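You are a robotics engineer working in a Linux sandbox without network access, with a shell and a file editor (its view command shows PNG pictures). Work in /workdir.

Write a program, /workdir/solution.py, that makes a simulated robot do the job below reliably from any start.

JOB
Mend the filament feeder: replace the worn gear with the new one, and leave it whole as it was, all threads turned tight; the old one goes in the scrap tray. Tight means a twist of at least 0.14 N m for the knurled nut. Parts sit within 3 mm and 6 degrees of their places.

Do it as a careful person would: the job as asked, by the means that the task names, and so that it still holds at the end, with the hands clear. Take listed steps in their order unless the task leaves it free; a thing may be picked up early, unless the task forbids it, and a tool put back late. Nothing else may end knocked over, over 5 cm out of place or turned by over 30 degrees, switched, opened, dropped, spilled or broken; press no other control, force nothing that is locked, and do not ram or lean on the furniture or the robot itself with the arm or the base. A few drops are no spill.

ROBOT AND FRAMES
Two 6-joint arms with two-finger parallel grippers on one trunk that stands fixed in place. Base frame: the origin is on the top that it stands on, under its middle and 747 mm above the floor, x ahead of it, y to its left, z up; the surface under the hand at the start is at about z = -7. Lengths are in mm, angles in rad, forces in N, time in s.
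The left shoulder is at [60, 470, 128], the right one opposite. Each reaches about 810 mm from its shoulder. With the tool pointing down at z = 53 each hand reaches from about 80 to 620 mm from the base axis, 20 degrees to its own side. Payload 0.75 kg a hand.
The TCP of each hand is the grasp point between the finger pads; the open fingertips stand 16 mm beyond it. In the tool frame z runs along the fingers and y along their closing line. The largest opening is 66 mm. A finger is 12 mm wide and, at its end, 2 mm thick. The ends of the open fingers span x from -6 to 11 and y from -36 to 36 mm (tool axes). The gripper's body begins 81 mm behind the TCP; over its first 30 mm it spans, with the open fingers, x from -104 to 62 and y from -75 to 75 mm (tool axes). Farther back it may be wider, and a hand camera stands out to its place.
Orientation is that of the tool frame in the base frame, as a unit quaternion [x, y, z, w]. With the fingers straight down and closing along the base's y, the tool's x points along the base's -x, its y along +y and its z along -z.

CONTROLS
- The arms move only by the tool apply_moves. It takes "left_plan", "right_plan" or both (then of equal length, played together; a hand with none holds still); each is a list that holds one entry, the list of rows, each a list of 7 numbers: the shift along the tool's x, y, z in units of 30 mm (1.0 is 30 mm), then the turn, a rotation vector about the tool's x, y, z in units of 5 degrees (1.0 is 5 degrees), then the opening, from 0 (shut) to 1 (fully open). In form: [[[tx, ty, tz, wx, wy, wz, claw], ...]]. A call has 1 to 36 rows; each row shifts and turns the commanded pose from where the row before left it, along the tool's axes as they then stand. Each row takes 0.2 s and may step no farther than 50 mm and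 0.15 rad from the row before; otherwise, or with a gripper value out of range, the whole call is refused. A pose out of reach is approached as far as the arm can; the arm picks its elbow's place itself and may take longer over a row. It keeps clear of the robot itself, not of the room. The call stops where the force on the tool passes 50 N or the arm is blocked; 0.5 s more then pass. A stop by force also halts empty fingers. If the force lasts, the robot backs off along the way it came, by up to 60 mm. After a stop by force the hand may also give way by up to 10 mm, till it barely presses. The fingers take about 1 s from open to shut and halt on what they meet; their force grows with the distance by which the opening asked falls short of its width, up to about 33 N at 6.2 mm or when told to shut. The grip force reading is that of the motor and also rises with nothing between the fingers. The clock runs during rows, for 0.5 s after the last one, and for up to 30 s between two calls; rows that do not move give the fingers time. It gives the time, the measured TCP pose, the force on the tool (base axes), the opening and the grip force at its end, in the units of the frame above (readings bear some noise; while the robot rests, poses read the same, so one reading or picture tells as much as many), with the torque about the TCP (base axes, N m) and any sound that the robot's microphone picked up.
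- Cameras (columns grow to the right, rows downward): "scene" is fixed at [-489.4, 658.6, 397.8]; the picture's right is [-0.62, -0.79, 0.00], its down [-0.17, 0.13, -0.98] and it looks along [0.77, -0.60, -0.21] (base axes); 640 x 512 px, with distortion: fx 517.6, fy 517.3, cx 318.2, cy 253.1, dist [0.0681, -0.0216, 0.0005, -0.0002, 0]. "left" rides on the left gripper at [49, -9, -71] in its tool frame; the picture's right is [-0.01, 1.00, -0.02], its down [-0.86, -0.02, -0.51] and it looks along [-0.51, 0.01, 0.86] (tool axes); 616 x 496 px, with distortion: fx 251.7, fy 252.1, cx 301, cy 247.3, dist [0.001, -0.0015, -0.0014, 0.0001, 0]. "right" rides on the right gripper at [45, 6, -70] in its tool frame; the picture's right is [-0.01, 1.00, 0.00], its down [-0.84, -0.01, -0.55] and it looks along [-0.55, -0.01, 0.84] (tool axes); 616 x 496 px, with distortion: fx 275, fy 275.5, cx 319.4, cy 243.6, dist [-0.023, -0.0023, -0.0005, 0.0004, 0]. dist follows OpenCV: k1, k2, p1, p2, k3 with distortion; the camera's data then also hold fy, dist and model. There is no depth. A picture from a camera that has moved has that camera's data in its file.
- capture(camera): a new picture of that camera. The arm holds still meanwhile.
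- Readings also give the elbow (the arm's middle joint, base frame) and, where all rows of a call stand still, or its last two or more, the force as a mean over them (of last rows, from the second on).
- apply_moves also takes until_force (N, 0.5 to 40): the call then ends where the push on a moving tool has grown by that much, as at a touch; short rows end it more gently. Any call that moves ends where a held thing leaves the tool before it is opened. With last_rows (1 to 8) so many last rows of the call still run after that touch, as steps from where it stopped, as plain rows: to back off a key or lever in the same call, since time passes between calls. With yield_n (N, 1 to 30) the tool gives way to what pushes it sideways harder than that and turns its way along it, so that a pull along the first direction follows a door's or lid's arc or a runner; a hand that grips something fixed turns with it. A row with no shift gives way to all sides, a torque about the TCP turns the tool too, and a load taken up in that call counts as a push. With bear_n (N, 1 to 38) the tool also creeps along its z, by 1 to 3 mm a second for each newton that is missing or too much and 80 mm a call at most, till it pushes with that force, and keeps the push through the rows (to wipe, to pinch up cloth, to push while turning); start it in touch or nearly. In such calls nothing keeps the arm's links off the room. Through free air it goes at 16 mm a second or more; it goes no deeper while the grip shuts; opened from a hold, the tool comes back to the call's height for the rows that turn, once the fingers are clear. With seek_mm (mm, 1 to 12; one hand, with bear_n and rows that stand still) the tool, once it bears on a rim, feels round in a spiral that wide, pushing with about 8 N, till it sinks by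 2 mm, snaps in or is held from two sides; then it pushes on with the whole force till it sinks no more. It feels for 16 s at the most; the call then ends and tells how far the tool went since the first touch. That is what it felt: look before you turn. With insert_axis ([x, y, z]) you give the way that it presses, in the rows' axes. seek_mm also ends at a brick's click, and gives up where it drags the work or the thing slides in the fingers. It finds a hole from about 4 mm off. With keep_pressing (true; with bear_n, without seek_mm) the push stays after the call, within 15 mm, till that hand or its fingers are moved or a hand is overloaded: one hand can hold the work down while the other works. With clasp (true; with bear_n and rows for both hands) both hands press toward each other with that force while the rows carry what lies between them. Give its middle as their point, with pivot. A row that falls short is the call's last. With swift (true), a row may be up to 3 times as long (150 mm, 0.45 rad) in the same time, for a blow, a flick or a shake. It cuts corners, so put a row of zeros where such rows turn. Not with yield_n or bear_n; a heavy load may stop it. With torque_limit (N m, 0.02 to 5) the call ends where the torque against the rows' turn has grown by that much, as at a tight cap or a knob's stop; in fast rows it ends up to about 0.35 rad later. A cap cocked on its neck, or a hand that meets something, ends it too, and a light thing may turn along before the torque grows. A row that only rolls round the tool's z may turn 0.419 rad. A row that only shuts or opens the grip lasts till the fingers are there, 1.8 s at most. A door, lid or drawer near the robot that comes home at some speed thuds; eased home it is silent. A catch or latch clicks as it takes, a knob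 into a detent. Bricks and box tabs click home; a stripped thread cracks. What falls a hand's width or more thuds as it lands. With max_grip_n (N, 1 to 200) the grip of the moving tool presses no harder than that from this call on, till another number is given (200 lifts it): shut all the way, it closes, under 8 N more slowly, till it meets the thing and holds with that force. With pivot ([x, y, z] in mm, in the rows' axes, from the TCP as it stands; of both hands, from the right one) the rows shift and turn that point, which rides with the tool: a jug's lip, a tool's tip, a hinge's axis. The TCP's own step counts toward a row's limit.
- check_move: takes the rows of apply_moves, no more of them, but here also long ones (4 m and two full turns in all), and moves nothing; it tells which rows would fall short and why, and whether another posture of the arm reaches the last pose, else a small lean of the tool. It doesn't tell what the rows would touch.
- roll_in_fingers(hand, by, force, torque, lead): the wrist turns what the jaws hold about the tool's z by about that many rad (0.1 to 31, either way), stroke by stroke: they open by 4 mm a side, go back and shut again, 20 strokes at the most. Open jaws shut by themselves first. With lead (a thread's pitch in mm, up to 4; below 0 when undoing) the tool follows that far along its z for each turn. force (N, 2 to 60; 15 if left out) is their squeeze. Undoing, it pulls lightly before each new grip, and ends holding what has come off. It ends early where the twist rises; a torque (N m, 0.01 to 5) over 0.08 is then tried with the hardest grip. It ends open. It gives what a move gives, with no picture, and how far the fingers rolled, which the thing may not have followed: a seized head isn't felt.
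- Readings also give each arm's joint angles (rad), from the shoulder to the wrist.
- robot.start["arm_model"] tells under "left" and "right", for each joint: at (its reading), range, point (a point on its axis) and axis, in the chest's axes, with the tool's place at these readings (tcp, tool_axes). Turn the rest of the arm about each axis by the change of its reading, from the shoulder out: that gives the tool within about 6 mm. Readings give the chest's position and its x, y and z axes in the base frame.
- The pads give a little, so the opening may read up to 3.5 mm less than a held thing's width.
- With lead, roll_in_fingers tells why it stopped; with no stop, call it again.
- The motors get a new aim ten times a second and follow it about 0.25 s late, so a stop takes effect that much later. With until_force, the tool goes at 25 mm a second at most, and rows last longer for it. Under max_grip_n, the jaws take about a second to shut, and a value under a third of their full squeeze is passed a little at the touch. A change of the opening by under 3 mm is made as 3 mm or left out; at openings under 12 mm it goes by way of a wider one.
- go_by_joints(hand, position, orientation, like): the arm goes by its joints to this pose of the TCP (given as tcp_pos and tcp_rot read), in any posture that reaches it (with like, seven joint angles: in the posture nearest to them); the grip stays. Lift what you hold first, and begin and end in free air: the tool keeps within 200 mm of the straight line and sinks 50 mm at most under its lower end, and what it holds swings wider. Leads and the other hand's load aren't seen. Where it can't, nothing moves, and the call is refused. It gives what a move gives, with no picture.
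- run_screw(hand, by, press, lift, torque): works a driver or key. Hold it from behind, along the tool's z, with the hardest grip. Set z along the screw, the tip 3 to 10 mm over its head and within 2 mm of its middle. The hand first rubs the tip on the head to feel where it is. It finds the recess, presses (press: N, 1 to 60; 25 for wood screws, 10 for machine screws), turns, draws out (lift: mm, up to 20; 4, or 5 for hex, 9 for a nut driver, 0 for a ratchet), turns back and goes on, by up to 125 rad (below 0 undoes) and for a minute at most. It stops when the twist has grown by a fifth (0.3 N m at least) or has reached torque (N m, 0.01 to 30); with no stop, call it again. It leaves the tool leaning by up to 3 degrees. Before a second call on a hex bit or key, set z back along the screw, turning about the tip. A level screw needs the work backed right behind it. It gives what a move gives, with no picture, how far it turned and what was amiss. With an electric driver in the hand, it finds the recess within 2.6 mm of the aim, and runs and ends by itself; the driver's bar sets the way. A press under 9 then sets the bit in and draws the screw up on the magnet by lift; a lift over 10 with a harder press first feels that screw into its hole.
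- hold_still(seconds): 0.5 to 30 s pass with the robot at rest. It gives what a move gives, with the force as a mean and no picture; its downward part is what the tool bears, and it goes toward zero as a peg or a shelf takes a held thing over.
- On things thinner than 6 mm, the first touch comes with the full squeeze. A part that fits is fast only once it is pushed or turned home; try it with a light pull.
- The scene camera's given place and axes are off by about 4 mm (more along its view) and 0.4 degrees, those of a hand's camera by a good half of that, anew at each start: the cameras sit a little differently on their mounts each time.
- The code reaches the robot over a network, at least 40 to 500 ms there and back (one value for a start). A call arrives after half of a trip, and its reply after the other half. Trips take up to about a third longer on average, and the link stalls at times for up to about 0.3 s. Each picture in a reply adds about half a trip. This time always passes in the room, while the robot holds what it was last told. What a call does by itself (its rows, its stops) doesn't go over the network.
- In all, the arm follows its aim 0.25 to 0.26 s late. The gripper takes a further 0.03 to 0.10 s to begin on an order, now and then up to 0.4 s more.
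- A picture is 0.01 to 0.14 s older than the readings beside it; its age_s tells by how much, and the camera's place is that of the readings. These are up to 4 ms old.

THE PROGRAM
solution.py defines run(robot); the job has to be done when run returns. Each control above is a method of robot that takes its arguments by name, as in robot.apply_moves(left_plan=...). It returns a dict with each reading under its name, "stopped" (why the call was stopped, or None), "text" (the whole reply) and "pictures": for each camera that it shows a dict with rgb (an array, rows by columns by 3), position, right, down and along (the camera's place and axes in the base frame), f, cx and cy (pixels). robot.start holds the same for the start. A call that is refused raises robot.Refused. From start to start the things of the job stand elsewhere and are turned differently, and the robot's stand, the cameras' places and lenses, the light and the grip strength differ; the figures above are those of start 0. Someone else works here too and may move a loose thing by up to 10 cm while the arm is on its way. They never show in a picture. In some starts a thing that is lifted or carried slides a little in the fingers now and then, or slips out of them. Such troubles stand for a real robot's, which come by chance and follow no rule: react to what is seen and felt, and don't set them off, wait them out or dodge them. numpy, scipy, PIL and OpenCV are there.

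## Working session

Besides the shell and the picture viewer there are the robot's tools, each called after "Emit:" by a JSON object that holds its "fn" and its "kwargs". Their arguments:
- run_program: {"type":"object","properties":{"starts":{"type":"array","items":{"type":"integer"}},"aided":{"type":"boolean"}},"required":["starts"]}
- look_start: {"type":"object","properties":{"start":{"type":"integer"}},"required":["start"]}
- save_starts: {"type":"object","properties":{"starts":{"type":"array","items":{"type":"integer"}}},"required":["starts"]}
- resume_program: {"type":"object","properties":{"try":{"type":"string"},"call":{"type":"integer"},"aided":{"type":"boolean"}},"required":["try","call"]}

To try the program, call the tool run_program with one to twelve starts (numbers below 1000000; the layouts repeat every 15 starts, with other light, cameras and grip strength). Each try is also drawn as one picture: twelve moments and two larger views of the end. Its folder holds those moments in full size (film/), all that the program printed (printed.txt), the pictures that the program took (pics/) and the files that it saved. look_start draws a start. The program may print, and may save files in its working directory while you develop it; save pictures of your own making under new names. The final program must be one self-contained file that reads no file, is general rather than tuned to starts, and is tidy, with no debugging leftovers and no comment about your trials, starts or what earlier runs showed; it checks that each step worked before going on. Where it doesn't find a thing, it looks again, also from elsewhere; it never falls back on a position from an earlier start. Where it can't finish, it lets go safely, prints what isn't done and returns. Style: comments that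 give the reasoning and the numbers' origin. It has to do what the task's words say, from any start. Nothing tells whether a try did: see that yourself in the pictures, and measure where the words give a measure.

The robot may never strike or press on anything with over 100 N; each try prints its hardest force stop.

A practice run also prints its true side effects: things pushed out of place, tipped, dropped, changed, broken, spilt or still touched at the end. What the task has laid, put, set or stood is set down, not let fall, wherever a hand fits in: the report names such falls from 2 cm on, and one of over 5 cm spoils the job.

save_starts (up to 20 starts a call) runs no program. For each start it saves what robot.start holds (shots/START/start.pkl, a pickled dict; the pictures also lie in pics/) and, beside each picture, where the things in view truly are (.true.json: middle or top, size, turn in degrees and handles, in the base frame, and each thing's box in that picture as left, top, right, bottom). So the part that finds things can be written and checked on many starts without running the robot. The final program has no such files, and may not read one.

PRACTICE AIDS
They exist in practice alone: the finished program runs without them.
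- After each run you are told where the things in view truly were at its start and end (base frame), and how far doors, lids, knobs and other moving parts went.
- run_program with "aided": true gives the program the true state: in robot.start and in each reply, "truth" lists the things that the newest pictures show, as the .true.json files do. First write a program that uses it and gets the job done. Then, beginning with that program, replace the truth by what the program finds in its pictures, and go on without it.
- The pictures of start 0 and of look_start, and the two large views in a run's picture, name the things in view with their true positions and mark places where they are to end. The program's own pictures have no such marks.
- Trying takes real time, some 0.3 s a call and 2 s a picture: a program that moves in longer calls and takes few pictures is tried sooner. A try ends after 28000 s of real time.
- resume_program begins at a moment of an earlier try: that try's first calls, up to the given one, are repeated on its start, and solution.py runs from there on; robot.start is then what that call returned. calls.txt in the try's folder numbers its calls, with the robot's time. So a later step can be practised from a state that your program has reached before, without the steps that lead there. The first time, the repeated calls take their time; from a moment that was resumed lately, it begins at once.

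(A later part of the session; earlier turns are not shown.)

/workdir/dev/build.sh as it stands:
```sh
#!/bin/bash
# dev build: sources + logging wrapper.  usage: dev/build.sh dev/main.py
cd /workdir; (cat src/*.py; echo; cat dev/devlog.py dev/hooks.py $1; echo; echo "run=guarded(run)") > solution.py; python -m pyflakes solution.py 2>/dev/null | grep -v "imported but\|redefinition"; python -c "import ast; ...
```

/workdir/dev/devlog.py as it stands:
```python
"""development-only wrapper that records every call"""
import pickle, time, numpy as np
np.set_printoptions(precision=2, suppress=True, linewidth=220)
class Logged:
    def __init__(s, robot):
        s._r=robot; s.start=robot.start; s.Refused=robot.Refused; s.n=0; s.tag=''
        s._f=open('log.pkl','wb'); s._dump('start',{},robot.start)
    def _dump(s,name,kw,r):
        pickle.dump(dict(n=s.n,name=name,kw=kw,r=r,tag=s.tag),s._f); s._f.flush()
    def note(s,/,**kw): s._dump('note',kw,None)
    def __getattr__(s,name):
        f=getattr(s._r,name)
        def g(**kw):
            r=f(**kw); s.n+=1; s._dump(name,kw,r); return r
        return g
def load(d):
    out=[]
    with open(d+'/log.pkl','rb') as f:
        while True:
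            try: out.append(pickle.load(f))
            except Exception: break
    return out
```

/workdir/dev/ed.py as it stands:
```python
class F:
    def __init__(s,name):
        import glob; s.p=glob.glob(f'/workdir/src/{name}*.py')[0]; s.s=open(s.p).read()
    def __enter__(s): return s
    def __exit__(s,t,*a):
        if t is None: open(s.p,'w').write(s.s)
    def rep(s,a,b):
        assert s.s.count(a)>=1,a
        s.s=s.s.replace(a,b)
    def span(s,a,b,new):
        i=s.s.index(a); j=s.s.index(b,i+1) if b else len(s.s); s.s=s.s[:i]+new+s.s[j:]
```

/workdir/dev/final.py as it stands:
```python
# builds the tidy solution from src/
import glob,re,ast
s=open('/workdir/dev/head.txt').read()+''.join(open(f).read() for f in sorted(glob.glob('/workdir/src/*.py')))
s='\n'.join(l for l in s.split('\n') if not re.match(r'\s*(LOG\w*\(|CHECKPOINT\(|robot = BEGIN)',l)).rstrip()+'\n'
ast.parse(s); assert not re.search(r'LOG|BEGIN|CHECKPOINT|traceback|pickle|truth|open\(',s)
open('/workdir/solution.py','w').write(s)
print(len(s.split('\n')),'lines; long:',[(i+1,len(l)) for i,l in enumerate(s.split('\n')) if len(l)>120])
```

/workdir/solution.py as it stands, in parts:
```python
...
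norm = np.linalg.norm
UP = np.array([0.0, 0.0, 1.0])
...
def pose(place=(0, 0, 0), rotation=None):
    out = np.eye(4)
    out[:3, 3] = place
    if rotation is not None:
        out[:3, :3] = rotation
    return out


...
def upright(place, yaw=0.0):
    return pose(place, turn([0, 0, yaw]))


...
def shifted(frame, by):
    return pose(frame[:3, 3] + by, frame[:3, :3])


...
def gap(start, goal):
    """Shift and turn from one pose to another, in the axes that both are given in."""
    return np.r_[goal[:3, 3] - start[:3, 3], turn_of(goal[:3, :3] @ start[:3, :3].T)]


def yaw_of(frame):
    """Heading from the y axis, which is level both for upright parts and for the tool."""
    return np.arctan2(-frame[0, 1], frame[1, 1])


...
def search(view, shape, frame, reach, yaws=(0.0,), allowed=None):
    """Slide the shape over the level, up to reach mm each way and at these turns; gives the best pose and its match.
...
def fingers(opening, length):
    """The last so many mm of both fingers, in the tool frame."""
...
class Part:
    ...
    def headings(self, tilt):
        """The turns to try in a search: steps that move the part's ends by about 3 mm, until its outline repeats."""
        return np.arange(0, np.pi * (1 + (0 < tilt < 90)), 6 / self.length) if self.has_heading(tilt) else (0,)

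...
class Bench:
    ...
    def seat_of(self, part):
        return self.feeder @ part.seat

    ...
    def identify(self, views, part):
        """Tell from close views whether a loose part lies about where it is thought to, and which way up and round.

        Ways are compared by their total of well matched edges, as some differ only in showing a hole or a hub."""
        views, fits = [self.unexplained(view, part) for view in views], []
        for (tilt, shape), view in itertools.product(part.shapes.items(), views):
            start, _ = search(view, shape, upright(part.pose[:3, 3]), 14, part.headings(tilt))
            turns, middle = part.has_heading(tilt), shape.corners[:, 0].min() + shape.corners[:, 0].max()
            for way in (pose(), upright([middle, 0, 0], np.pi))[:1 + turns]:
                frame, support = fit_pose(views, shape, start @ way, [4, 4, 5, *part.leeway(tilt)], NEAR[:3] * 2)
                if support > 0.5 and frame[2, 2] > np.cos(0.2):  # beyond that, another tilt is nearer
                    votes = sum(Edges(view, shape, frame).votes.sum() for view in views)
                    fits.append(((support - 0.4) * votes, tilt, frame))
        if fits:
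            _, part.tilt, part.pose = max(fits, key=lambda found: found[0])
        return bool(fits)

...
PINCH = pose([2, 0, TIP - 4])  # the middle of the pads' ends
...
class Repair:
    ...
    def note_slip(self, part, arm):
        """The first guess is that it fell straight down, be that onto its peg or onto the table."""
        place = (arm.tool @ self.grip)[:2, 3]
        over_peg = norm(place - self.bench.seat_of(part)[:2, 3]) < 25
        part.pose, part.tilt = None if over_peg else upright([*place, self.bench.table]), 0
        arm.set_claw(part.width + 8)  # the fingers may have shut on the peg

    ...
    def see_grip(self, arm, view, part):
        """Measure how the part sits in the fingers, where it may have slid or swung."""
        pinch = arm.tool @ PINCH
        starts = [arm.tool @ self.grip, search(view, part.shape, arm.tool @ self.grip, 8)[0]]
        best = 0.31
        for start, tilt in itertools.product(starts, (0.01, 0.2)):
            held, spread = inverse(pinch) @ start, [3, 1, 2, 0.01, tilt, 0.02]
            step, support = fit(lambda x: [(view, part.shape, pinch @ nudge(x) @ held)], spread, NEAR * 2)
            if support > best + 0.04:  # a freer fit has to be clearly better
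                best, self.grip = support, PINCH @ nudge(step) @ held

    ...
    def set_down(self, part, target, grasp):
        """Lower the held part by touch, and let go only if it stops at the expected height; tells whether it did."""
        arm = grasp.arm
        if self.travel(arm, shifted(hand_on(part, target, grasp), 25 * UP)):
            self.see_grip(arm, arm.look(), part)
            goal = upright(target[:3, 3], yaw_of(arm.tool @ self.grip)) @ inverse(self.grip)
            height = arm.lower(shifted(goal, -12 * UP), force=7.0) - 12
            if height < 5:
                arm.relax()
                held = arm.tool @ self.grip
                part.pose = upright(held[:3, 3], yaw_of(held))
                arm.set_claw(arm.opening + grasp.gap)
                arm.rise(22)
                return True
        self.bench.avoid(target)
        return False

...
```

```bash
cd /workdir && python - <<'E'
import sys; sys.path.insert(0,'dev')
from ed import F
with F('80') as f:
    f.rep('''        pinch = arm.tool @ PINCH
        starts = [arm.tool @ self.grip, search(view, part.shape, arm.tool @ self.grip, 8)[0]]
''','''        pinch, last = arm.tool @ PINCH, arm.tool @ self.grip
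        # A fit makes up for some 3 mm of depth, but a part can slide down about 10 mm before it leaves the fingers.
        starts = [last] + [search(view, part.shape, shifted(last, -slid * UP), 8)[0] for slid in (0, 4, 8)]
''')
    f.rep('''        place = (arm.tool @ self.grip)[:2, 3]
        over_peg = norm(place - self.bench.seat_of(part)[:2, 3]) < 25
        part.pose, part.tilt = None if over_peg else upright([*place, self.bench.table]), 0
''','''        held = arm.tool @ self.grip
        over_peg = norm(gap(held, self.bench.seat_of(part))[:2]) < 25
        part.pose, part.tilt = None if over_peg else upright([*held[:2, 3], self.bench.table], yaw_of(held)), 0
''')
with F('50') as f:
    f.rep("search(view, shape, upright(part.pose[:3, 3]), 14, part.headings(tilt))","search(view, shape, upright(part.pose[:3, 3], yaw_of(part.pose)), 14, part.headings(tilt))")
E
python dev/final.py; diff dev/final_v1.py solution.py; sed -n '/^def gap/,/^def /p;/^def yaw_of/,/^def /p;/^def upright/,/^def /p' solution.py
```

```text
1984 lines; long: []
1032c1032
<             start, _ = search(view, shape, upright(part.pose[:3, 3]), 14, part.headings(tilt))
---
>             start, _ = search(view, shape, upright(part.pose[:3, 3], yaw_of(part.pose)), 14, part.headings(tilt))
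1599,1601c1599,1601
<         place = (arm.tool @ self.grip)[:2, 3]
<         over_peg = norm(place - self.bench.seat_of(part)[:2, 3]) < 25
<         part.pose, part.tilt = None if over_peg else upright([*place, self.bench.table]), 0
---
>         held = arm.tool @ self.grip
>         over_peg = norm(gap(held, self.bench.seat_of(part))[:2]) < 25
>         part.pose, part.tilt = None if over_peg else upright([*held[:2, 3], self.bench.table], yaw_of(held)), 0
1655,1656c1655,1657
<         pinch = arm.tool @ PINCH
<         starts = [arm.tool @ self.grip, search(view, part.shape, arm.tool @ self.grip, 8)[0]]
---
>         pinch, last = arm.tool @ PINCH, arm.tool @ self.grip
>         # A fit makes up for some 3 mm of depth, but a part can slide down about 10 mm before it leaves the fingers.
>         starts = [last] + [search(view, part.shape, shifted(last, -slid * UP), 8)[0] for slid in (0, 4, 8)]
def upright(place, yaw=0.0):
    return pose(place, turn([0, 0, yaw]))


def fingers_down(place, yaw, pitch=0.0):
def gap(start, goal):
    """Shift and turn from one pose to another, in the axes that both are given in."""
    return np.r_[goal[:3, 3] - start[:3, 3], turn_of(goal[:3, :3] @ start[:3, :3].T)]


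def yaw_of(frame):
def yaw_of(frame):
    """Heading from the y axis, which is level both for upright parts and for the tool."""
    return np.arctan2(-frame[0, 1], frame[1, 1])


def wrap(angle):
```

View /tmp/s223.png

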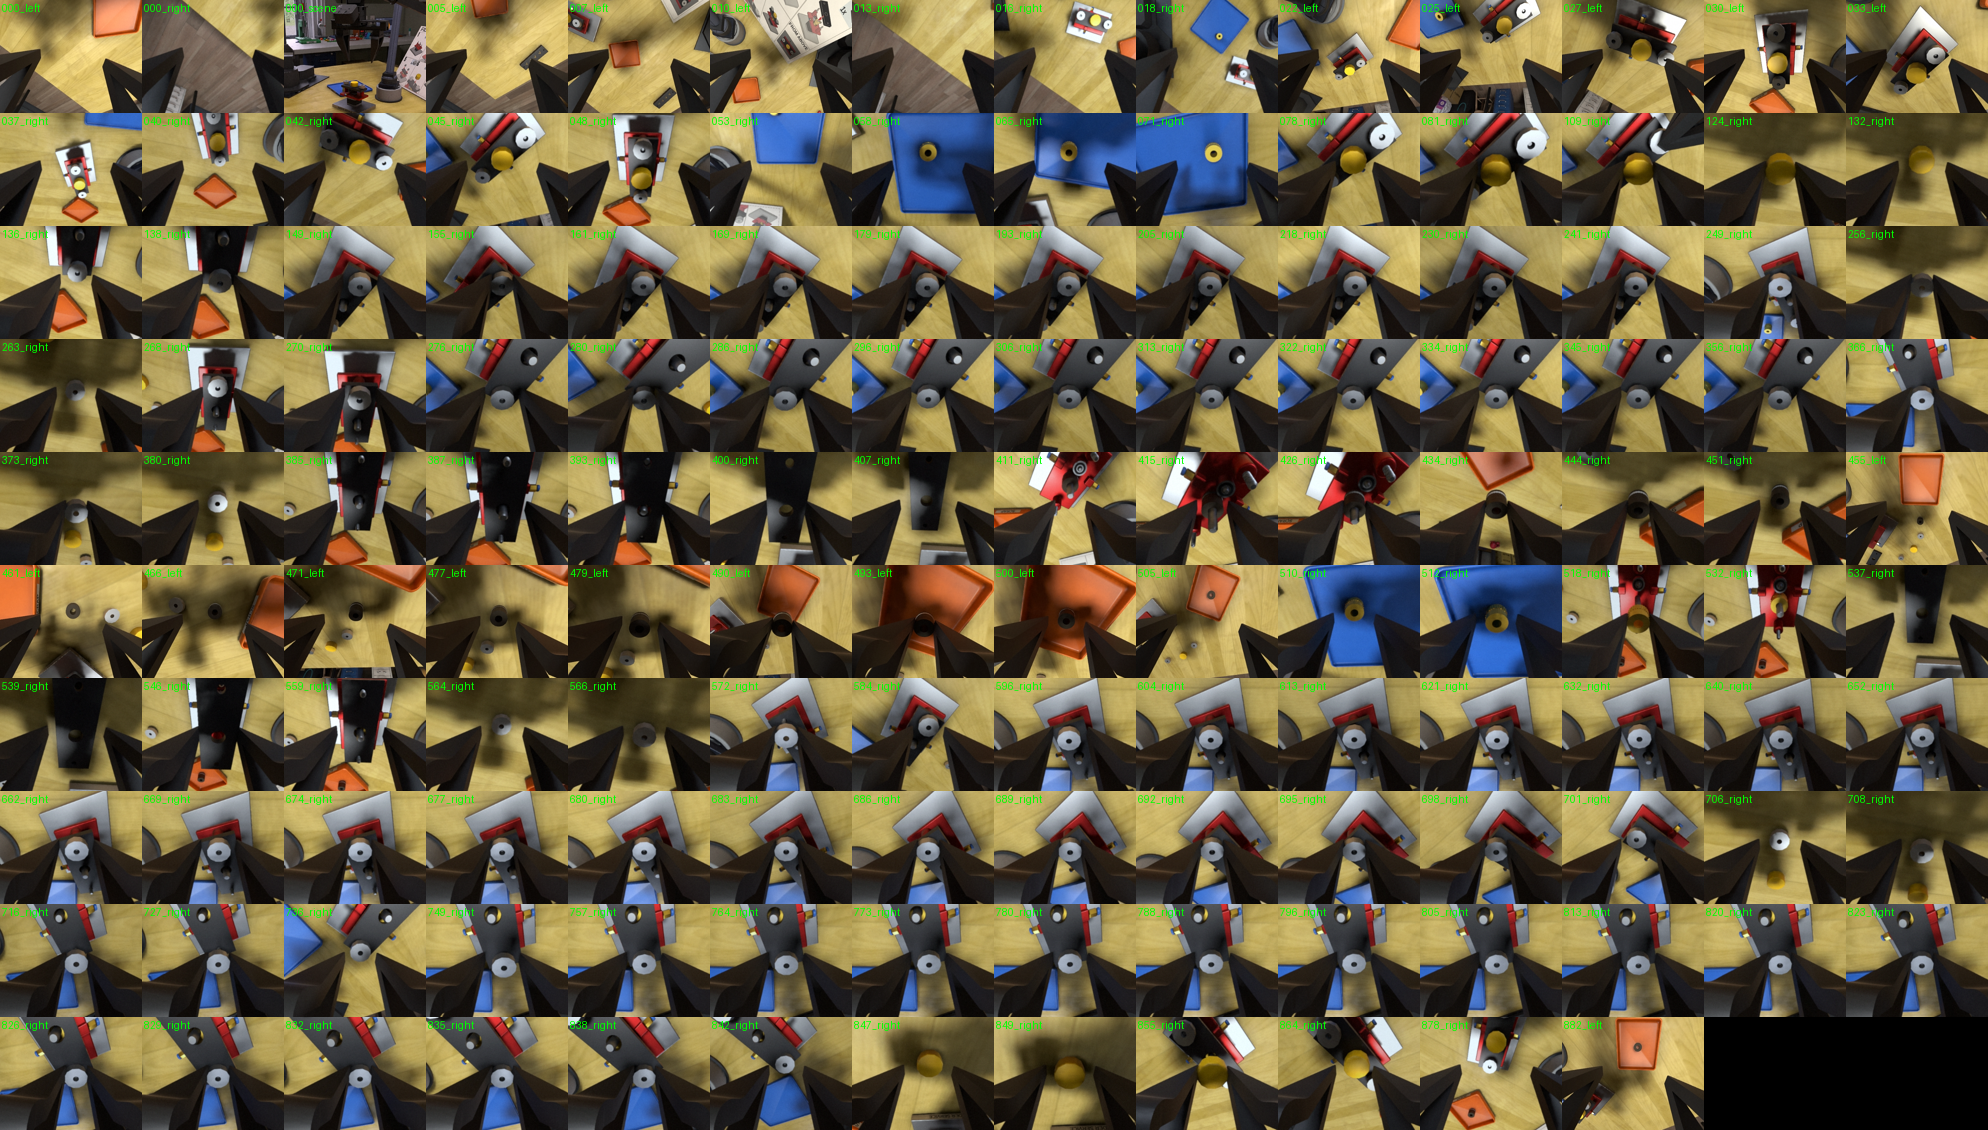

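View /tmp/s212.png

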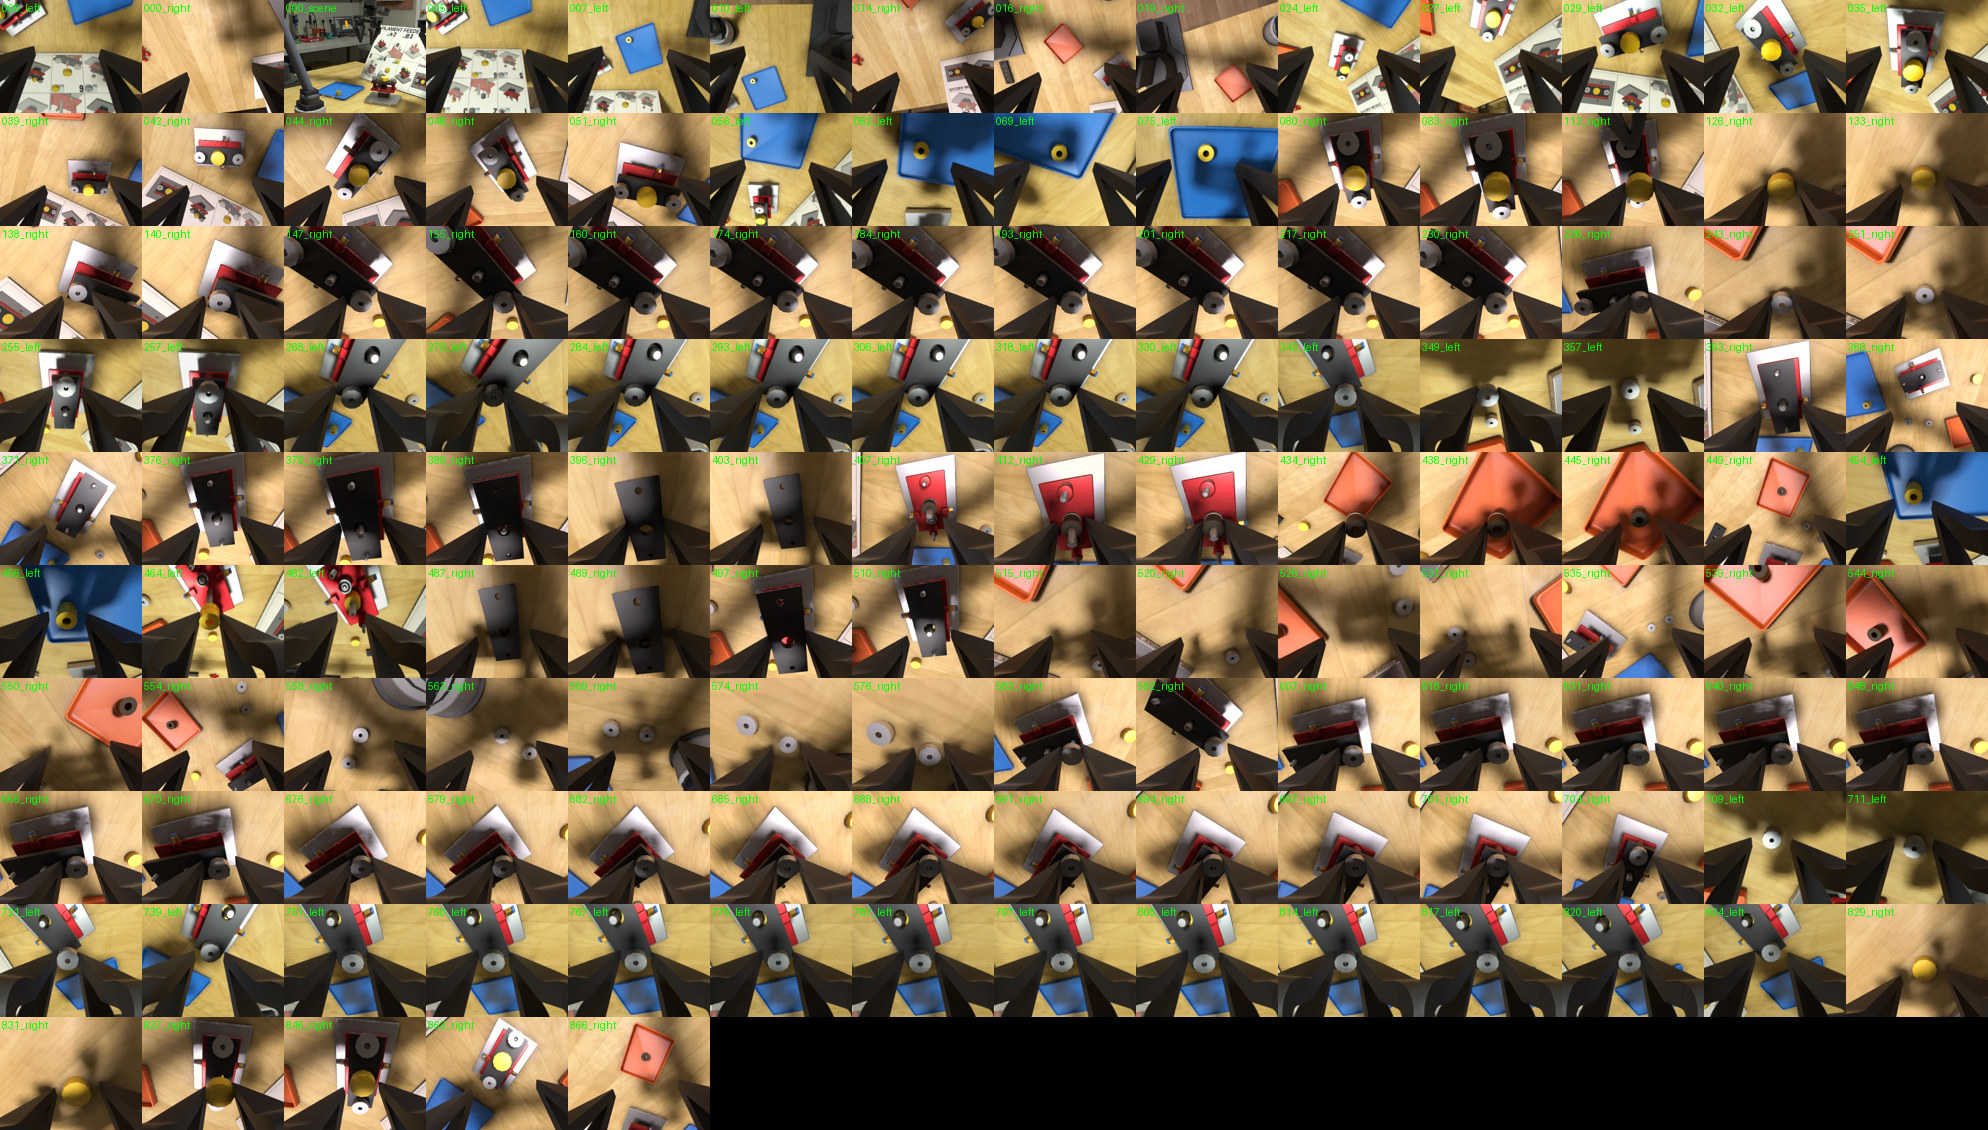

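```bash
cd /workdir && grep -l SLIP runs/0[345]*/out.txt | while read f; do echo $f $(grep SLIP $f | cut -d' ' -f3,4 | tr '\n' ';'); done | tail -20; echo "" > dev/empty.py; bash dev/build.sh dev/empty.py; tail -3 solution.py; cat dev/sum.py | head -30
```

```text
runs/035_start158/out.txt knob [201.82;worn gear;new gear;
runs/035_start160/out.txt cover [;knob [149.49;
runs/035_start162/out.txt knob [293.7;
runs/036_start150/out.txt cover [;cover [;cover [;cover [;
runs/036_start163/out.txt cover [;
runs/036_start164/out.txt cover [103.23;cover [;
runs/036_start166/out.txt cover [199.29;cover [200.92;
runs/036_start167/out.txt second nut;cover [301.52;
runs/036_start171/out.txt cover [123.98;
runs/037_start150/out.txt cover [;cover [;cover [;cover [;
runs/037_start163/out.txt cover [;cover [170.09;
runs/037_start164/out.txt first nut;cover [288.34;
runs/037_start166/out.txt cover [167.78;cover [173.51;cover [152.96;cover [160.45;
runs/037_start167/out.txt cover [328.67;cover [322.44;cover [332.74;cover [321.54;
runs/037_start171/out.txt cover [133.51;cover [135.74;cover [142.88;cover [173.79;
runs/038_start174/out.txt second nut;
runs/039_start193/out.txt worn gear;
runs/040_start199/out.txt cover [148.14;
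runs/053_start71/out.txt worn gear;
runs/053_start80/out.txt new gear;


run=guarded(run)
# one-line summary of aided runs
import sys,re; sys.path.insert(0,'/workdir/dev')
from devlog import *
for d in sys.argv[1:]:
    o=open(d+'/out.txt').read(); ck=re.findall(r'CHECKPOINT (\d+)',o)
    print('==',d.split('/')[-1],'left',ck[-1] if ck else None,'carries',o.count('=== carry'),'holds',o.count('holding'),'touches',len(re.findall(r'touch -?[\d.]+ \[.*\] \[',o)),'seeks',o.count('sought'),open(d+'/printed.txt').read()[:150].strip())
    for l in o.split('\n'):
        if re.search('SLIP|CRASH|TROUBLE|FAILED|HUNT|Error|thud|crack',l): print('   ',l[:170])
```

Emit:
{"fn": "run_program", "kwargs": {"starts": [215,71,80,174,199,81,82,83,84,85,86,87], "aided": true}}

```text
start 215: the program ran to its end; ended at 1374 s after 677 calls; force stops 0; side effects: none; picture: runs/060_start215/film.png
truly, at the start (base frame, mm): feeder body middle [124.0, -91.0, 46.0], turned 64.0 degrees; idler bearing middle [116.0, -107.0, 58.0], turned 64.0 degrees; new gear middle [11.0, -158.0, 12.0], turned 90.0 degrees; feeder cover middle [124.0, -91.0, 77.0], turned 64.0 degrees; knurled nut middle [107.0, -124.0, 88.0], turned 173.0 degrees; knurled nut middle [140.0, -57.0, 87.0], turned 64.0 degrees; feed knob middle [125.0, -89.0, 91.0], turned 64.0 degrees; worn gear middle [125.0, -89.0, 61.0], turned 64.0 degrees; scrap tray top [231.0, 27.0, 3.0], turned 49.0 degrees; toy crab middle [326.0, 383.0, 11.0], turned 172.0 degrees; clicker case middle [417.0, 273.0, 9.0], turned 109.0 degrees
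truly, at the end (base frame, mm): feeder body middle [129.0, -97.0, 46.0], turned 61.0 degrees; idler bearing middle [120.0, -113.0, 58.0], turned 61.0 degrees; new gear middle [130.0, -95.0, 61.0], turned 106.0 degrees; feeder cover middle [129.0, -97.0, 77.0], turned 61.0 degrees; knurled nut middle [111.0, -129.0, 87.0], turned 149.0 degrees; knurled nut middle [147.0, -64.0, 87.0], turned -59.0 degrees; feed knob middle [130.0, -95.0, 91.0], turned 61.0 degrees; worn gear middle [228.0, 22.0, 12.0], turned 65.0 degrees; scrap tray top [231.0, 27.0, 3.0], turned 49.0 degrees; toy crab middle [326.0, 383.0, 11.0], turned 172.0 degrees; clicker case middle [417.0, 273.0, 9.0], turned 109.0 degrees

start 71: the program ran to its end; ended at 1167 s after 635 calls; force stops 0; side effects: none; picture: runs/060_start71/film.png
truly, at the start (base frame, mm): feeder body middle [125.0, 65.0, 40.0], turned -83.0 degrees; idler bearing middle [123.0, 83.0, 52.0], turned -83.0 degrees; new gear middle [200.0, 232.0, 7.0], turned 151.0 degrees; feeder cover middle [125.0, 65.0, 71.0], turned -83.0 degrees; knurled nut middle [121.0, 102.0, 82.0], turned -83.0 degrees; knurled nut middle [130.0, 28.0, 82.0], turned 119.0 degrees; feed knob middle [126.0, 63.0, 85.0], turned -83.0 degrees; worn gear middle [126.0, 63.0, 56.0], turned -83.0 degrees; scrap tray top [265.0, -130.0, -3.0], turned -75.0 degrees; scrap tray middle [265.0, -130.0, 3.0], turned -75.0 degrees; leaflet middle [555.0, -18.0, 125.0], turned -89.0 degrees; parts tray middle [259.0, 266.0, -2.0], turned -95.0 degrees; clicker case middle [190.0, -378.0, 4.0], turned -17.0 degrees
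truly, at the end (base frame, mm): feeder body middle [122.0, 76.0, 40.0], turned -89.0 degrees; idler bearing middle [121.0, 94.0, 52.0], turned -89.0 degrees; new gear middle [122.0, 74.0, 56.0], turned 121.0 degrees; feeder cover middle [122.0, 76.0, 71.0], turned -89.0 degrees; knurled nut middle [121.0, 113.0, 82.0], turned 111.0 degrees; knurled nut middle [123.0, 38.0, 82.0], turned 18.0 degrees; feed knob middle [122.0, 74.0, 85.0], turned -91.0 degrees; worn gear middle [264.0, -129.0, 7.0], turned -113.0 degrees; scrap tray top [265.0, -129.0, -3.0], turned -75.0 degrees; clicker case middle [190.0, -378.0, 4.0], turned -17.0 degrees; toy crab middle [457.0, -389.0, 4.0], turned -22.0 degrees; parts tray middle [259.0, 266.0, -2.0], turned -95.0 degrees; scrap tray middle [265.0, -129.0, 3.0], turned -75.0 degrees

start 80: the program ran to its end; ended at 1382 s after 702 calls; force stops 0; side effects: none; picture: runs/060_start80/film.png
truly, at the start (base frame, mm): feeder body middle [124.0, -91.0, 46.0], turned 64.0 degrees; idler bearing middle [116.0, -107.0, 58.0], turned 64.0 degrees; new gear middle [11.0, -158.0, 12.0], turned 90.0 degrees; feeder cover middle [124.0, -91.0, 77.0], turned 64.0 degrees; knurled nut middle [107.0, -124.0, 88.0], turned 173.0 degrees; knurled nut middle [140.0, -57.0, 87.0], turned 64.0 degrees; feed knob middle [125.0, -89.0, 91.0], turned 64.0 degrees; worn gear middle [125.0, -89.0, 61.0], turned 64.0 degrees; scrap tray top [231.0, 27.0, 3.0], turned 49.0 degrees; toy crab middle [326.0, 383.0, 11.0], turned 172.0 degrees; clicker case middle [417.0, 273.0, 9.0], turned 109.0 degrees
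truly, at the end (base frame, mm): feeder body middle [126.0, -93.0, 46.0], turned 64.0 degrees; idler bearing middle [118.0, -110.0, 58.0], turned 64.0 degrees; new gear middle [127.0, -91.0, 61.0], turned 108.0 degrees; feeder cover middle [126.0, -94.0, 77.0], turned 64.0 degrees; knurled nut middle [109.0, -127.0, 87.0], turned 170.0 degrees; knurled nut middle [142.0, -60.0, 87.0], turned -46.0 degrees; feed knob middle [127.0, -92.0, 91.0], turned 64.0 degrees; worn gear middle [232.0, 27.0, 12.0], turned 49.0 degrees; scrap tray top [231.0, 27.0, 3.0], turned 49.0 degrees; toy crab middle [326.0, 383.0, 11.0], turned 172.0 degrees; clicker case middle [417.0, 273.0, 9.0], turned 109.0 degrees

start 174: the program ran to its end; ended at 1783 s after 787 calls; force stops 0; side effects: none; picture: runs/060_start174/film.png
truly, at the start (base frame, mm): feeder body middle [317.0, -67.0, 38.0], turned -50.0 degrees; new gear middle [192.0, 120.0, 4.0], turned -16.0 degrees; feeder cover middle [317.0, -67.0, 69.0], turned -50.0 degrees; knurled nut middle [292.0, -39.0, 80.0], turned 171.0 degrees; knurled nut middle [341.0, -95.0, 79.0], turned 54.0 degrees; feed knob middle [318.0, -69.0, 82.0], turned -50.0 degrees; scrap tray top [228.0, -288.0, -6.0], turned -70.0 degrees; parts tray middle [235.0, 132.0, -5.0], turned -94.0 degrees; scrap tray middle [228.0, -288.0, 0.0], turned -70.0 degrees; leaflet middle [545.0, -114.0, 123.0], turned -84.0 degrees; toy crab middle [334.0, -534.0, 2.0], turned -29.0 degrees; clicker case middle [244.0, -558.0, 0.0], turned -46.0 degrees
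truly, at the end (base frame, mm): feeder body middle [319.0, -71.0, 38.0], turned -51.0 degrees; idler bearing middle [308.0, -57.0, 49.0], turned -51.0 degrees; new gear middle [321.0, -73.0, 53.0], turned 174.0 degrees; feeder cover middle [319.0, -71.0, 68.0], turned -50.0 degrees; knurled nut middle [296.0, -42.0, 79.0], turned -174.0 degrees; knurled nut middle [343.0, -100.0, 79.0], turned 76.0 degrees; feed knob middle [321.0, -73.0, 82.0], turned -50.0 degrees; worn gear middle [228.0, -291.0, 4.0], turned -130.0 degrees; scrap tray top [228.0, -287.0, -6.0], turned -70.0 degrees; scrap tray middle [228.0, -287.0, 0.0], turned -70.0 degrees; toy crab middle [334.0, -534.0, 2.0], turned -29.0 degrees; clicker case middle [244.0, -558.0, 0.0], turned -46.0 degrees; parts tray middle [235.0, 132.0, -5.0], turned -94.0 degrees; leaflet middle [547.0, -114.0, 123.0], turned -84.0 degrees

start 199: the program ran to its end; ended at 1713 s after 761 calls; force stops 0; side effects: none; picture: runs/060_start199/film.png
truly, at the start (base frame, mm): feeder body middle [151.0, 99.0, 38.0], turned 81.0 degrees; idler bearing middle [148.0, 82.0, 49.0], turned 81.0 degrees; new gear middle [95.0, -96.0, 5.0], turned -50.0 degrees; feeder cover middle [151.0, 99.0, 69.0], turned 81.0 degrees; knurled nut middle [145.0, 63.0, 79.0], turned 81.0 degrees; knurled nut middle [156.0, 135.0, 79.0], turned -17.0 degrees; feed knob middle [151.0, 101.0, 82.0], turned 81.0 degrees; worn gear middle [151.0, 101.0, 53.0], turned 81.0 degrees; scrap tray middle [35.0, 276.0, 1.0], turned 98.0 degrees; clicker case middle [169.0, 601.0, 3.0], turned 176.0 degrees
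truly, at the end (base frame, mm): feeder body middle [151.0, 98.0, 38.0], turned 82.0 degrees; idler bearing middle [148.0, 80.0, 49.0], turned 82.0 degrees; new gear middle [151.0, 100.0, 53.0], turned -103.0 degrees; feeder cover middle [150.0, 97.0, 69.0], turned 83.0 degrees; knurled nut middle [146.0, 62.0, 79.0], turned -119.0 degrees; knurled nut middle [155.0, 134.0, 79.0], turned -155.0 degrees; feed knob middle [151.0, 100.0, 82.0], turned 83.0 degrees; worn gear middle [36.0, 275.0, 5.0], turned 83.0 degrees; scrap tray top [35.0, 277.0, -4.0], turned 98.0 degrees; clicker case middle [169.0, 601.0, 3.0], turned 176.0 degrees; scrap tray middle [35.0, 277.0, 1.0], turned 98.0 degrees

start 81: the program ran to its end; ended at 1523 s after 751 calls; force stops 0; side effects: none; picture: runs/060_start81/film.png
truly, at the start (base frame, mm): feeder body middle [152.0, 5.0, 36.0], turned -24.0 degrees; idler bearing middle [137.0, 12.0, 47.0], turned -24.0 degrees; new gear middle [211.0, 192.0, 4.0], turned 82.0 degrees; feeder cover middle [152.0, 5.0, 66.0], turned -24.0 degrees; knurled nut middle [120.0, 19.0, 77.0], turned 121.0 degrees; knurled nut middle [185.0, -10.0, 76.0], turned -24.0 degrees; feed knob middle [154.0, 4.0, 79.0], turned -24.0 degrees; worn gear middle [154.0, 4.0, 51.0], turned -24.0 degrees; scrap tray top [271.0, -137.0, -6.0], turned -77.0 degrees; parts tray middle [252.0, 219.0, -4.0], turned -80.0 degrees; leaflet middle [521.0, 61.0, 123.0], turned -72.0 degrees; scrap tray middle [271.0, -137.0, 1.0], turned -77.0 degrees; clicker case middle [214.0, -410.0, 2.0], turned -23.0 degrees
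truly, at the end (base frame, mm): feeder body middle [153.0, 6.0, 36.0], turned -18.0 degrees; idler bearing middle [137.0, 12.0, 47.0], turned -18.0 degrees; new gear middle [155.0, 6.0, 51.0], turned 93.0 degrees; feeder cover middle [153.0, 7.0, 66.0], turned -18.0 degrees; knurled nut middle [119.0, 18.0, 76.0], turned 166.0 degrees; knurled nut middle [187.0, -5.0, 76.0], turned -35.0 degrees; feed knob middle [155.0, 6.0, 79.0], turned -20.0 degrees; worn gear middle [272.0, -136.0, 4.0], turned -122.0 degrees; scrap tray top [271.0, -137.0, -6.0], turned -77.0 degrees; clicker case middle [214.0, -410.0, 2.0], turned -23.0 degrees; toy crab middle [420.0, -507.0, 1.0], turned 41.0 degrees; parts tray middle [252.0, 219.0, -4.0], turned -80.0 degrees; scrap tray middle [271.0, -137.0, 1.0], turned -77.0 degrees

start 82: the program ran to its end; ended at 1291 s after 718 calls; force stops 0; side effects: none; picture: runs/060_start82/film.png
truly, at the start (base frame, mm): feeder body middle [196.0, 55.0, 43.0], turned -171.0 degrees; idler bearing middle [215.0, 58.0, 54.0], turned -171.0 degrees; new gear middle [268.0, -82.0, 9.0], turned -74.0 degrees; feeder cover middle [196.0, 55.0, 74.0], turned -171.0 degrees; knurled nut middle [234.0, 61.0, 85.0], turned -171.0 degrees; knurled nut middle [159.0, 49.0, 85.0], turned 93.0 degrees; feed knob middle [194.0, 55.0, 88.0], turned -171.0 degrees; worn gear middle [194.0, 55.0, 58.0], turned -171.0 degrees; scrap tray top [34.0, 174.0, -2.0], turned 137.0 degrees; parts tray middle [256.0, -156.0, 0.0], turned 125.0 degrees
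truly, at the end (base frame, mm): feeder body middle [194.0, 60.0, 43.0], turned -172.0 degrees; idler bearing middle [212.0, 62.0, 54.0], turned -172.0 degrees; new gear middle [192.0, 59.0, 58.0], turned -127.0 degrees; feeder cover middle [194.0, 60.0, 74.0], turned -172.0 degrees; knurled nut middle [231.0, 65.0, 85.0], turned 104.0 degrees; knurled nut middle [156.0, 54.0, 85.0], turned 37.0 degrees; feed knob middle [192.0, 59.0, 88.0], turned -171.0 degrees; worn gear middle [33.0, 174.0, 8.0], turned 121.0 degrees; scrap tray top [34.0, 173.0, -2.0], turned 137.0 degrees; parts tray middle [256.0, -156.0, 0.0], turned 125.0 degrees

start 83: the program ran to its end; ended at 1380 s after 731 calls; force stops 0; side effects: none; picture: runs/060_start83/film.png
truly, at the start (base frame, mm): feeder body middle [134.0, -70.0, 38.0], turned 10.0 degrees; idler bearing middle [117.0, -73.0, 49.0], turned 10.0 degrees; new gear middle [-3.0, -173.0, 5.0], turned -91.0 degrees; feeder cover middle [134.0, -70.0, 68.0], turned 10.0 degrees; knurled nut middle [98.0, -76.0, 78.0], turned 10.0 degrees; knurled nut middle [170.0, -64.0, 79.0], turned 108.0 degrees; feed knob middle [136.0, -70.0, 81.0], turned 10.0 degrees; worn gear middle [136.0, -70.0, 53.0], turned 10.0 degrees; scrap tray top [252.0, 13.0, -5.0], turned 28.0 degrees; toy crab middle [390.0, 381.0, 3.0], turned 80.0 degrees; clicker case middle [485.0, 311.0, 2.0], turned 128.0 degrees
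truly, at the end (base frame, mm): feeder body middle [132.0, -70.0, 38.0], turned 4.0 degrees; idler bearing middle [114.0, -71.0, 49.0], turned 4.0 degrees; new gear middle [134.0, -69.0, 53.0], turned -38.0 degrees; feeder cover middle [132.0, -69.0, 68.0], turned 4.0 degrees; knurled nut middle [96.0, -72.0, 78.0], turned 151.0 degrees; knurled nut middle [169.0, -68.0, 78.0], turned -92.0 degrees; feed knob middle [134.0, -70.0, 81.0], turned 11.0 degrees; worn gear middle [252.0, 11.0, 4.0], turned -108.0 degrees; scrap tray top [252.0, 13.0, -5.0], turned 28.0 degrees; toy crab middle [390.0, 381.0, 3.0], turned 80.0 degrees; clicker case middle [485.0, 311.0, 2.0], turned 128.0 degrees

start 84: the program ran to its end; ended at 1273 s after 654 calls; force stops 0; side effects: none; picture: runs/060_start84/film.png
truly, at the start (base frame, mm): feeder body middle [317.0, -67.0, 38.0], turned -50.0 degrees; idler bearing middle [305.0, -53.0, 49.0], turned -50.0 degrees; new gear middle [192.0, 120.0, 4.0], turned -16.0 degrees; feeder cover middle [317.0, -67.0, 69.0], turned -50.0 degrees; knurled nut middle [292.0, -39.0, 80.0], turned 171.0 degrees; knurled nut middle [341.0, -95.0, 79.0], turned 54.0 degrees; feed knob middle [318.0, -69.0, 82.0], turned -50.0 degrees; worn gear middle [318.0, -69.0, 53.0], turned -50.0 degrees; scrap tray top [228.0, -288.0, -6.0], turned -70.0 degrees; parts tray middle [235.0, 132.0, -5.0], turned -94.0 degrees; scrap tray middle [228.0, -288.0, 0.0], turned -70.0 degrees; leaflet middle [545.0, -114.0, 123.0], turned -84.0 degrees; toy crab middle [334.0, -534.0, 2.0], turned -29.0 degrees
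truly, at the end (base frame, mm): feeder body middle [315.0, -67.0, 38.0], turned -52.0 degrees; idler bearing middle [304.0, -53.0, 49.0], turned -52.0 degrees; new gear middle [316.0, -69.0, 53.0], turned 14.0 degrees; feeder cover middle [316.0, -67.0, 68.0], turned -53.0 degrees; knurled nut middle [293.0, -38.0, 79.0], turned -162.0 degrees; knurled nut middle [338.0, -97.0, 79.0], turned -19.0 degrees; feed knob middle [317.0, -69.0, 82.0], turned -52.0 degrees; worn gear middle [226.0, -291.0, 4.0], turned -137.0 degrees; scrap tray top [227.0, -290.0, -6.0], turned -70.0 degrees; scrap tray middle [227.0, -290.0, 0.0], turned -70.0 degrees; toy crab middle [334.0, -534.0, 2.0], turned -29.0 degrees; clicker case middle [244.0, -558.0, 0.0], turned -46.0 degrees; parts tray middle [235.0, 132.0, -5.0], turned -94.0 degrees; leaflet middle [545.0, -114.0, 123.0], turned -84.0 degrees

start 85: the program ran to its end; ended at 1328 s after 712 calls; force stops 0; side effects: none; picture: runs/060_start85/film.png
truly, at the start (base frame, mm): feeder body middle [120.0, -50.0, 42.0], turned -81.0 degrees; idler bearing middle [117.0, -32.0, 54.0], turned -81.0 degrees; new gear middle [263.0, 63.0, 8.0], turned 166.0 degrees; feeder cover middle [120.0, -50.0, 74.0], turned -81.0 degrees; knurled nut middle [114.0, -13.0, 84.0], turned 130.0 degrees; knurled nut middle [126.0, -87.0, 84.0], turned -81.0 degrees; feed knob middle [120.0, -52.0, 87.0], turned -81.0 degrees; worn gear middle [120.0, -52.0, 58.0], turned -81.0 degrees; scrap tray top [194.0, -273.0, -2.0], turned -124.0 degrees; scrap tray middle [194.0, -273.0, 4.0], turned -124.0 degrees; toy crab middle [391.0, -562.0, 6.0], turned 48.0 degrees; parts tray middle [296.0, 121.0, -1.0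], turned -78.0 degrees
truly, at the end (base frame, mm): feeder body middle [118.0, -54.0, 42.0], turned -84.0 degrees; idler bearing middle [116.0, -36.0, 54.0], turned -84.0 degrees; new gear middle [119.0, -56.0, 58.0], turned 142.0 degrees; feeder cover middle [118.0, -55.0, 73.0], turned -84.0 degrees; knurled nut middle [114.0, -17.0, 84.0], turned 152.0 degrees; knurled nut middle [123.0, -92.0, 84.0], turned -178.0 degrees; feed knob middle [119.0, -56.0, 87.0], turned -83.0 degrees; worn gear middle [194.0, -275.0, 8.0], turned -124.0 degrees; scrap tray top [193.0, -274.0, -2.0], turned -124.0 degrees; scrap tray middle [193.0, -274.0, 4.0], turned -124.0 degrees; toy crab middle [391.0, -562.0, 6.0], turned 48.0 degrees; clicker case middle [204.0, -576.0, 5.0], turned 39.0 degrees; parts tray middle [296.0, 121.0, -1.0], turned -78.0 degrees

start 86: the program ran to its end; ended at 1201 s after 683 calls; force stops 0; side effects: none; picture: runs/060_start86/film.png
truly, at the start (base frame, mm): feeder body middle [125.0, 65.0, 40.0], turned -83.0 degrees; idler bearing middle [123.0, 83.0, 52.0], turned -83.0 degrees; feeder cover middle [125.0, 65.0, 71.0], turned -83.0 degrees; knurled nut middle [121.0, 102.0, 82.0], turned -83.0 degrees; knurled nut middle [130.0, 28.0, 82.0], turned 119.0 degrees; feed knob middle [126.0, 63.0, 85.0], turned -83.0 degrees; worn gear middle [126.0, 63.0, 56.0], turned -83.0 degrees; scrap tray top [265.0, -130.0, -3.0], turned -75.0 degrees; scrap tray middle [265.0, -130.0, 3.0], turned -75.0 degrees; leaflet middle [555.0, -18.0, 125.0], turned -89.0 degrees; parts tray middle [259.0, 266.0, -2.0], turned -95.0 degrees; clicker case middle [190.0, -378.0, 4.0], turned -17.0 degrees
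truly, at the end (base frame, mm): feeder body middle [124.0, 72.0, 40.0], turned -83.0 degrees; idler bearing middle [122.0, 90.0, 52.0], turned -83.0 degrees; new gear middle [124.0, 70.0, 56.0], turned 127.0 degrees; feeder cover middle [124.0, 73.0, 71.0], turned -83.0 degrees; knurled nut middle [120.0, 109.0, 82.0], turned 159.0 degrees; knurled nut middle [129.0, 35.0, 82.0], turned 23.0 degrees; feed knob middle [124.0, 70.0, 85.0], turned -84.0 degrees; worn gear middle [255.0, -129.0, 7.0], turned -165.0 degrees; scrap tray top [267.0, -126.0, -3.0], turned -75.0 degrees; clicker case middle [190.0, -378.0, 4.0], turned -17.0 degrees; toy crab middle [457.0, -389.0, 4.0], turned -22.0 degrees; parts tray middle [259.0, 266.0, -2.0], turned -95.0 degrees; scrap tray middle [267.0, -126.0, 3.0], turned -75.0 degrees

start 87: the program ran to its end; ended at 1335 s after 708 calls; force stops 0; side effects: none; picture: runs/060_start87/film.png
truly, at the start (base frame, mm): feeder body middle [321.0, -99.0, 44.0], turned -107.0 degrees; idler bearing middle [326.0, -83.0, 54.0], turned -107.0 degrees; new gear middle [260.0, 85.0, 12.0], turned -135.0 degrees; feeder cover middle [321.0, -99.0, 73.0], turned -107.0 degrees; knurled nut middle [331.0, -65.0, 84.0], turned 114.0 degrees; knurled nut middle [311.0, -133.0, 83.0], turned -111.0 degrees; feed knob middle [320.0, -101.0, 86.0], turned -107.0 degrees; worn gear middle [320.0, -101.0, 58.0], turned -107.0 degrees; scrap tray top [194.0, -228.0, 2.0], turned -85.0 degrees; parts tray middle [283.0, 127.0, 4.0], turned -78.0 degrees; leaflet middle [581.0, -192.0, 131.0], turned -91.0 degrees; scrap tray middle [194.0, -228.0, 8.0], turned -85.0 degrees; toy crab middle [339.0, -551.0,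 10.0], turned 6.0 degrees; clicker case middle [201.0, -587.0, 9.0], turned 15.0 degrees
truly, at the end (base frame, mm): feeder body middle [319.0, -102.0, 44.0], turned -109.0 degrees; idler bearing middle [324.0, -86.0, 54.0], turned -109.0 degrees; new gear middle [318.0, -104.0, 58.0], turned -95.0 degrees; feeder cover middle [318.0, -102.0, 73.0], turned -109.0 degrees; knurled nut middle [330.0, -69.0, 83.0], turned 146.0 degrees; knurled nut middle [307.0, -136.0, 83.0], turned -76.0 degrees; feed knob middle [318.0, -104.0, 86.0], turned -108.0 degrees; worn gear middle [193.0, -229.0, 12.0], turned -114.0 degrees; scrap tray top [195.0, -227.0, 2.0], turned -85.0 degrees; toy crab middle [339.0, -551.0, 10.0], turned 6.0 degrees; scrap tray middle [195.0, -227.0, 8.0], turned -85.0 degrees; clicker case middle [201.0, -587.0, 9.0], turned 15.0 degrees; parts tray middle [283.0, 127.0, 4.0], turned -78.0 degrees; leaflet middle [581.0, -192.0, 131.0], turned -91.0 degrees
```

```bash
cd /workdir && python dev/final.py && cp solution.py dev/final_v2.py; python dev/sum.py runs/060_*; grep -h "set down" runs/060*/out.txt | awk '{print int($4+100.5)-100}' | sort -n | uniq -c | tr '\n' ';'; echo; grep -n "LOG" src/80_job.py | sed -n '/twist\|tight/p'; grep -h "in hand knob" runs/060_start215/out.txt; for d in runs/060_*; do echo $d $(grep -h -i "twist\|tight" $d/out.txt | tail -2 | cut -c1-70); done
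```

```text
1984 lines; long: []
== 060_start174 left 0 carries 14 holds 2 touches 5 seeks 0 
    37 HUNT new gear [240.73 127.26 -11.15]
    341 SLIP new gear [323.28 -68.85 126.39]
    357 HUNT new gear [322.07 -70.91  41.48]
== 060_start199 left 0 carries 11 holds 1 touches 6 seeks 0 
    39 HUNT new gear [  38.37 -133.39  -12.44]
== 060_start215 left 0 carries 10 holds 1 touches 5 seeks 0 
    37 HUNT new gear [ -67.89 -165.03   -4.66]
== 060_start71 left 0 carries 10 holds 1 touches 5 seeks 0 
    37 HUNT new gear [258.89 267.7   -7.42]
== 060_start80 left 0 carries 10 holds 1 touches 5 seeks 0 
    56 HUNT new gear [ -70.37 -169.37   -2.21]
== 060_start81 left 0 carries 10 holds 1 touches 5 seeks 0 
    37 HUNT new gear [249.43 222.52 -12.09]
== 060_start82 left 0 carries 10 holds 1 touches 5 seeks 0 
    37 HUNT new gear [ 252.82 -154.62   -7.6 ]
== 060_start83 left 0 carries 10 holds 3 touches 5 seeks 0 
    37 HUNT new gear [ -46.71 -175.29  -12.66]
== 060_start84 left 0 carries 11 holds 0 touches 5 seeks 0 
    37 HUNT new gear [239.72 127.74  -9.37]
    347 SLIP cover [318.82 -63.47 111.01]
    362 HUNT cover [322.57 -68.29  63.88]
== 060_start85 left 0 carries 12 holds 1 touches 5 seeks 0 
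    37 HUNT new gear [292.05 117.82  -6.94]
    510 HUNT second nut [163.51  85.4   -6.46]
== 060_start86 left 0 carries 11 holds 1 touches 5 seeks 0 
    37 HUNT new gear [257.07 266.85  -7.98]
== 060_start87 left 0 carries 11 holds 1 touches 5 seeks 0 
    37 HUNT new gear [287.41 125.37  -2.25]
      1 -4;      3 -3;      3 -2;     21 -1;     21 0;     13 1;      2 2;
554:                LOG('  stroke', height, arm.wrist, arm.twist)
576:        LOG('  tighten', friction, reached, arm.wrist, np.array(twists))
94   in hand knob 0.01 0.62 [-0.44 -0.18  0.85 -0.05  0.07  0.01] [ 1.1  -0.18 18.81]
94   in hand knob 0.2 0.71 [-0.5  -0.13  0.79  0.05  3.16 -0.  ] [ 1.36 -0.13 18.77]
646   in hand knob 0.01 0.67 [-0.2  -0.14  0.57  0.01  0.28 -0.  ] [ 3.06 -0.15 18.12]
646   in hand knob 0.2 0.73 [-0.13 -0.14  0.54  0.08  1.82 -0.01] [ 3.28 -0.15 18.06]
runs/060_start174 569 tighten 0.02 0.2 -2.51 [0.11 0.19 0.18 0.24 0.11] 726 tighten 0.01 0.21 -2.26 [0.1 0.15 0.19 0.2 0.15 0.19 0.18 0.2
runs/060_start199 570 tighten 0.01 0.27 -2.1 [ 0.11 0.08 0.12 -0.02 -0.06 0.01 0.1 701 tighten -0.0 0.27 -2.01 [ 0.12 0.14 0.17 0.2 0.18 0.18 0.
runs/060_start215 514 tighten 0.03 0.28 -2.37 [0.12 0.16 0.2 0.2 0.17 0.22 0.26 0.27 630 tighten 0.01 0.28 -2.35 [0.15 0.14 0.18 0.16 0.21 0.23 0.24 0.31
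runs/060_start71 478 tighten 0.01 0.27 -2.18 [0.16 0.17 0.19 0.19 0.19 0.21 0.22 0.25 590 tighten -0.01 0.28 -2.18 [-0.09 0.08 0.08 0.13 0.11 0.15 0
runs/060_start80 544 tighten 0.02 0.27 -2.12 [0.14 0.18 0.19 0.22 0.18 0.2 0.17 0.23 658 tighten 0.01 0.26 -2.52 [0.16 0.22 0.24 0.26 0.29]
runs/060_start81 564 tighten 0.01 0.26 -2.45 [0.16 0.17 0.18 0.19 0.23 0.25 0.3 ] 694 tighten -0.0 0.27 -2.49 [0.19 0.17 0.24 0.25 0.3 ]
runs/060_start82 552 tighten -0.01 0.27 -2.38 [0.14 0.14 0.17 0.22 0.22 0.24 0.28 0.3 671 tighten 0.02 0.27 -1.68 [0.08 0.07 0.13 0.14 0.15 0.19 0.24 0.23
runs/060_start83 551 tighten 0.01 0.25 -2.3 [0.15 0.15 0.18 0.17 0.21 0.28 0.26] 681 tighten 0.04 0.2 -2.36 [0.14 0.14 0.19 0.17 0.13 0.25 0.24]
runs/060_start84 519 tighten -0.0 0.27 -2.28 [0.11 0.11 0.17 0.19 0.17 0.17 0.22 0.24 613 tighten -0.0 0.27 -2.48 [0.16 0.19 0.21 0.22 0.28 0.29]
runs/060_start85 487 tighten 0.03 0.27 -1.84 [0.04 0.09 0.11 0.19 0.2 0.22 0.25 0.28 670 tighten 0.02 0.3 -1.71 [0.09 0.17 0.16 0.16 0.24 0.26 0.23 0.26
runs/060_start86 522 tighten 0.02 0.27 -2.21 [0.06 0.05 0.13 0.14 0.15 0.13 0.2 0.24 640 tighten 0.02 0.26 -2.22 [0.11 0.12 0.14 0.11 0.21 0.23 0.25 0.22
runs/060_start87 546 tighten -0.0 0.26 -2.13 [0.09 0.14 0.15 0.21 0.17 0.2 0.21 0.23 662 tighten -0.01 0.26 -2.32 [0.14 0.1 0.17 0.17 0.24 0.25 0.22 0.2
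```

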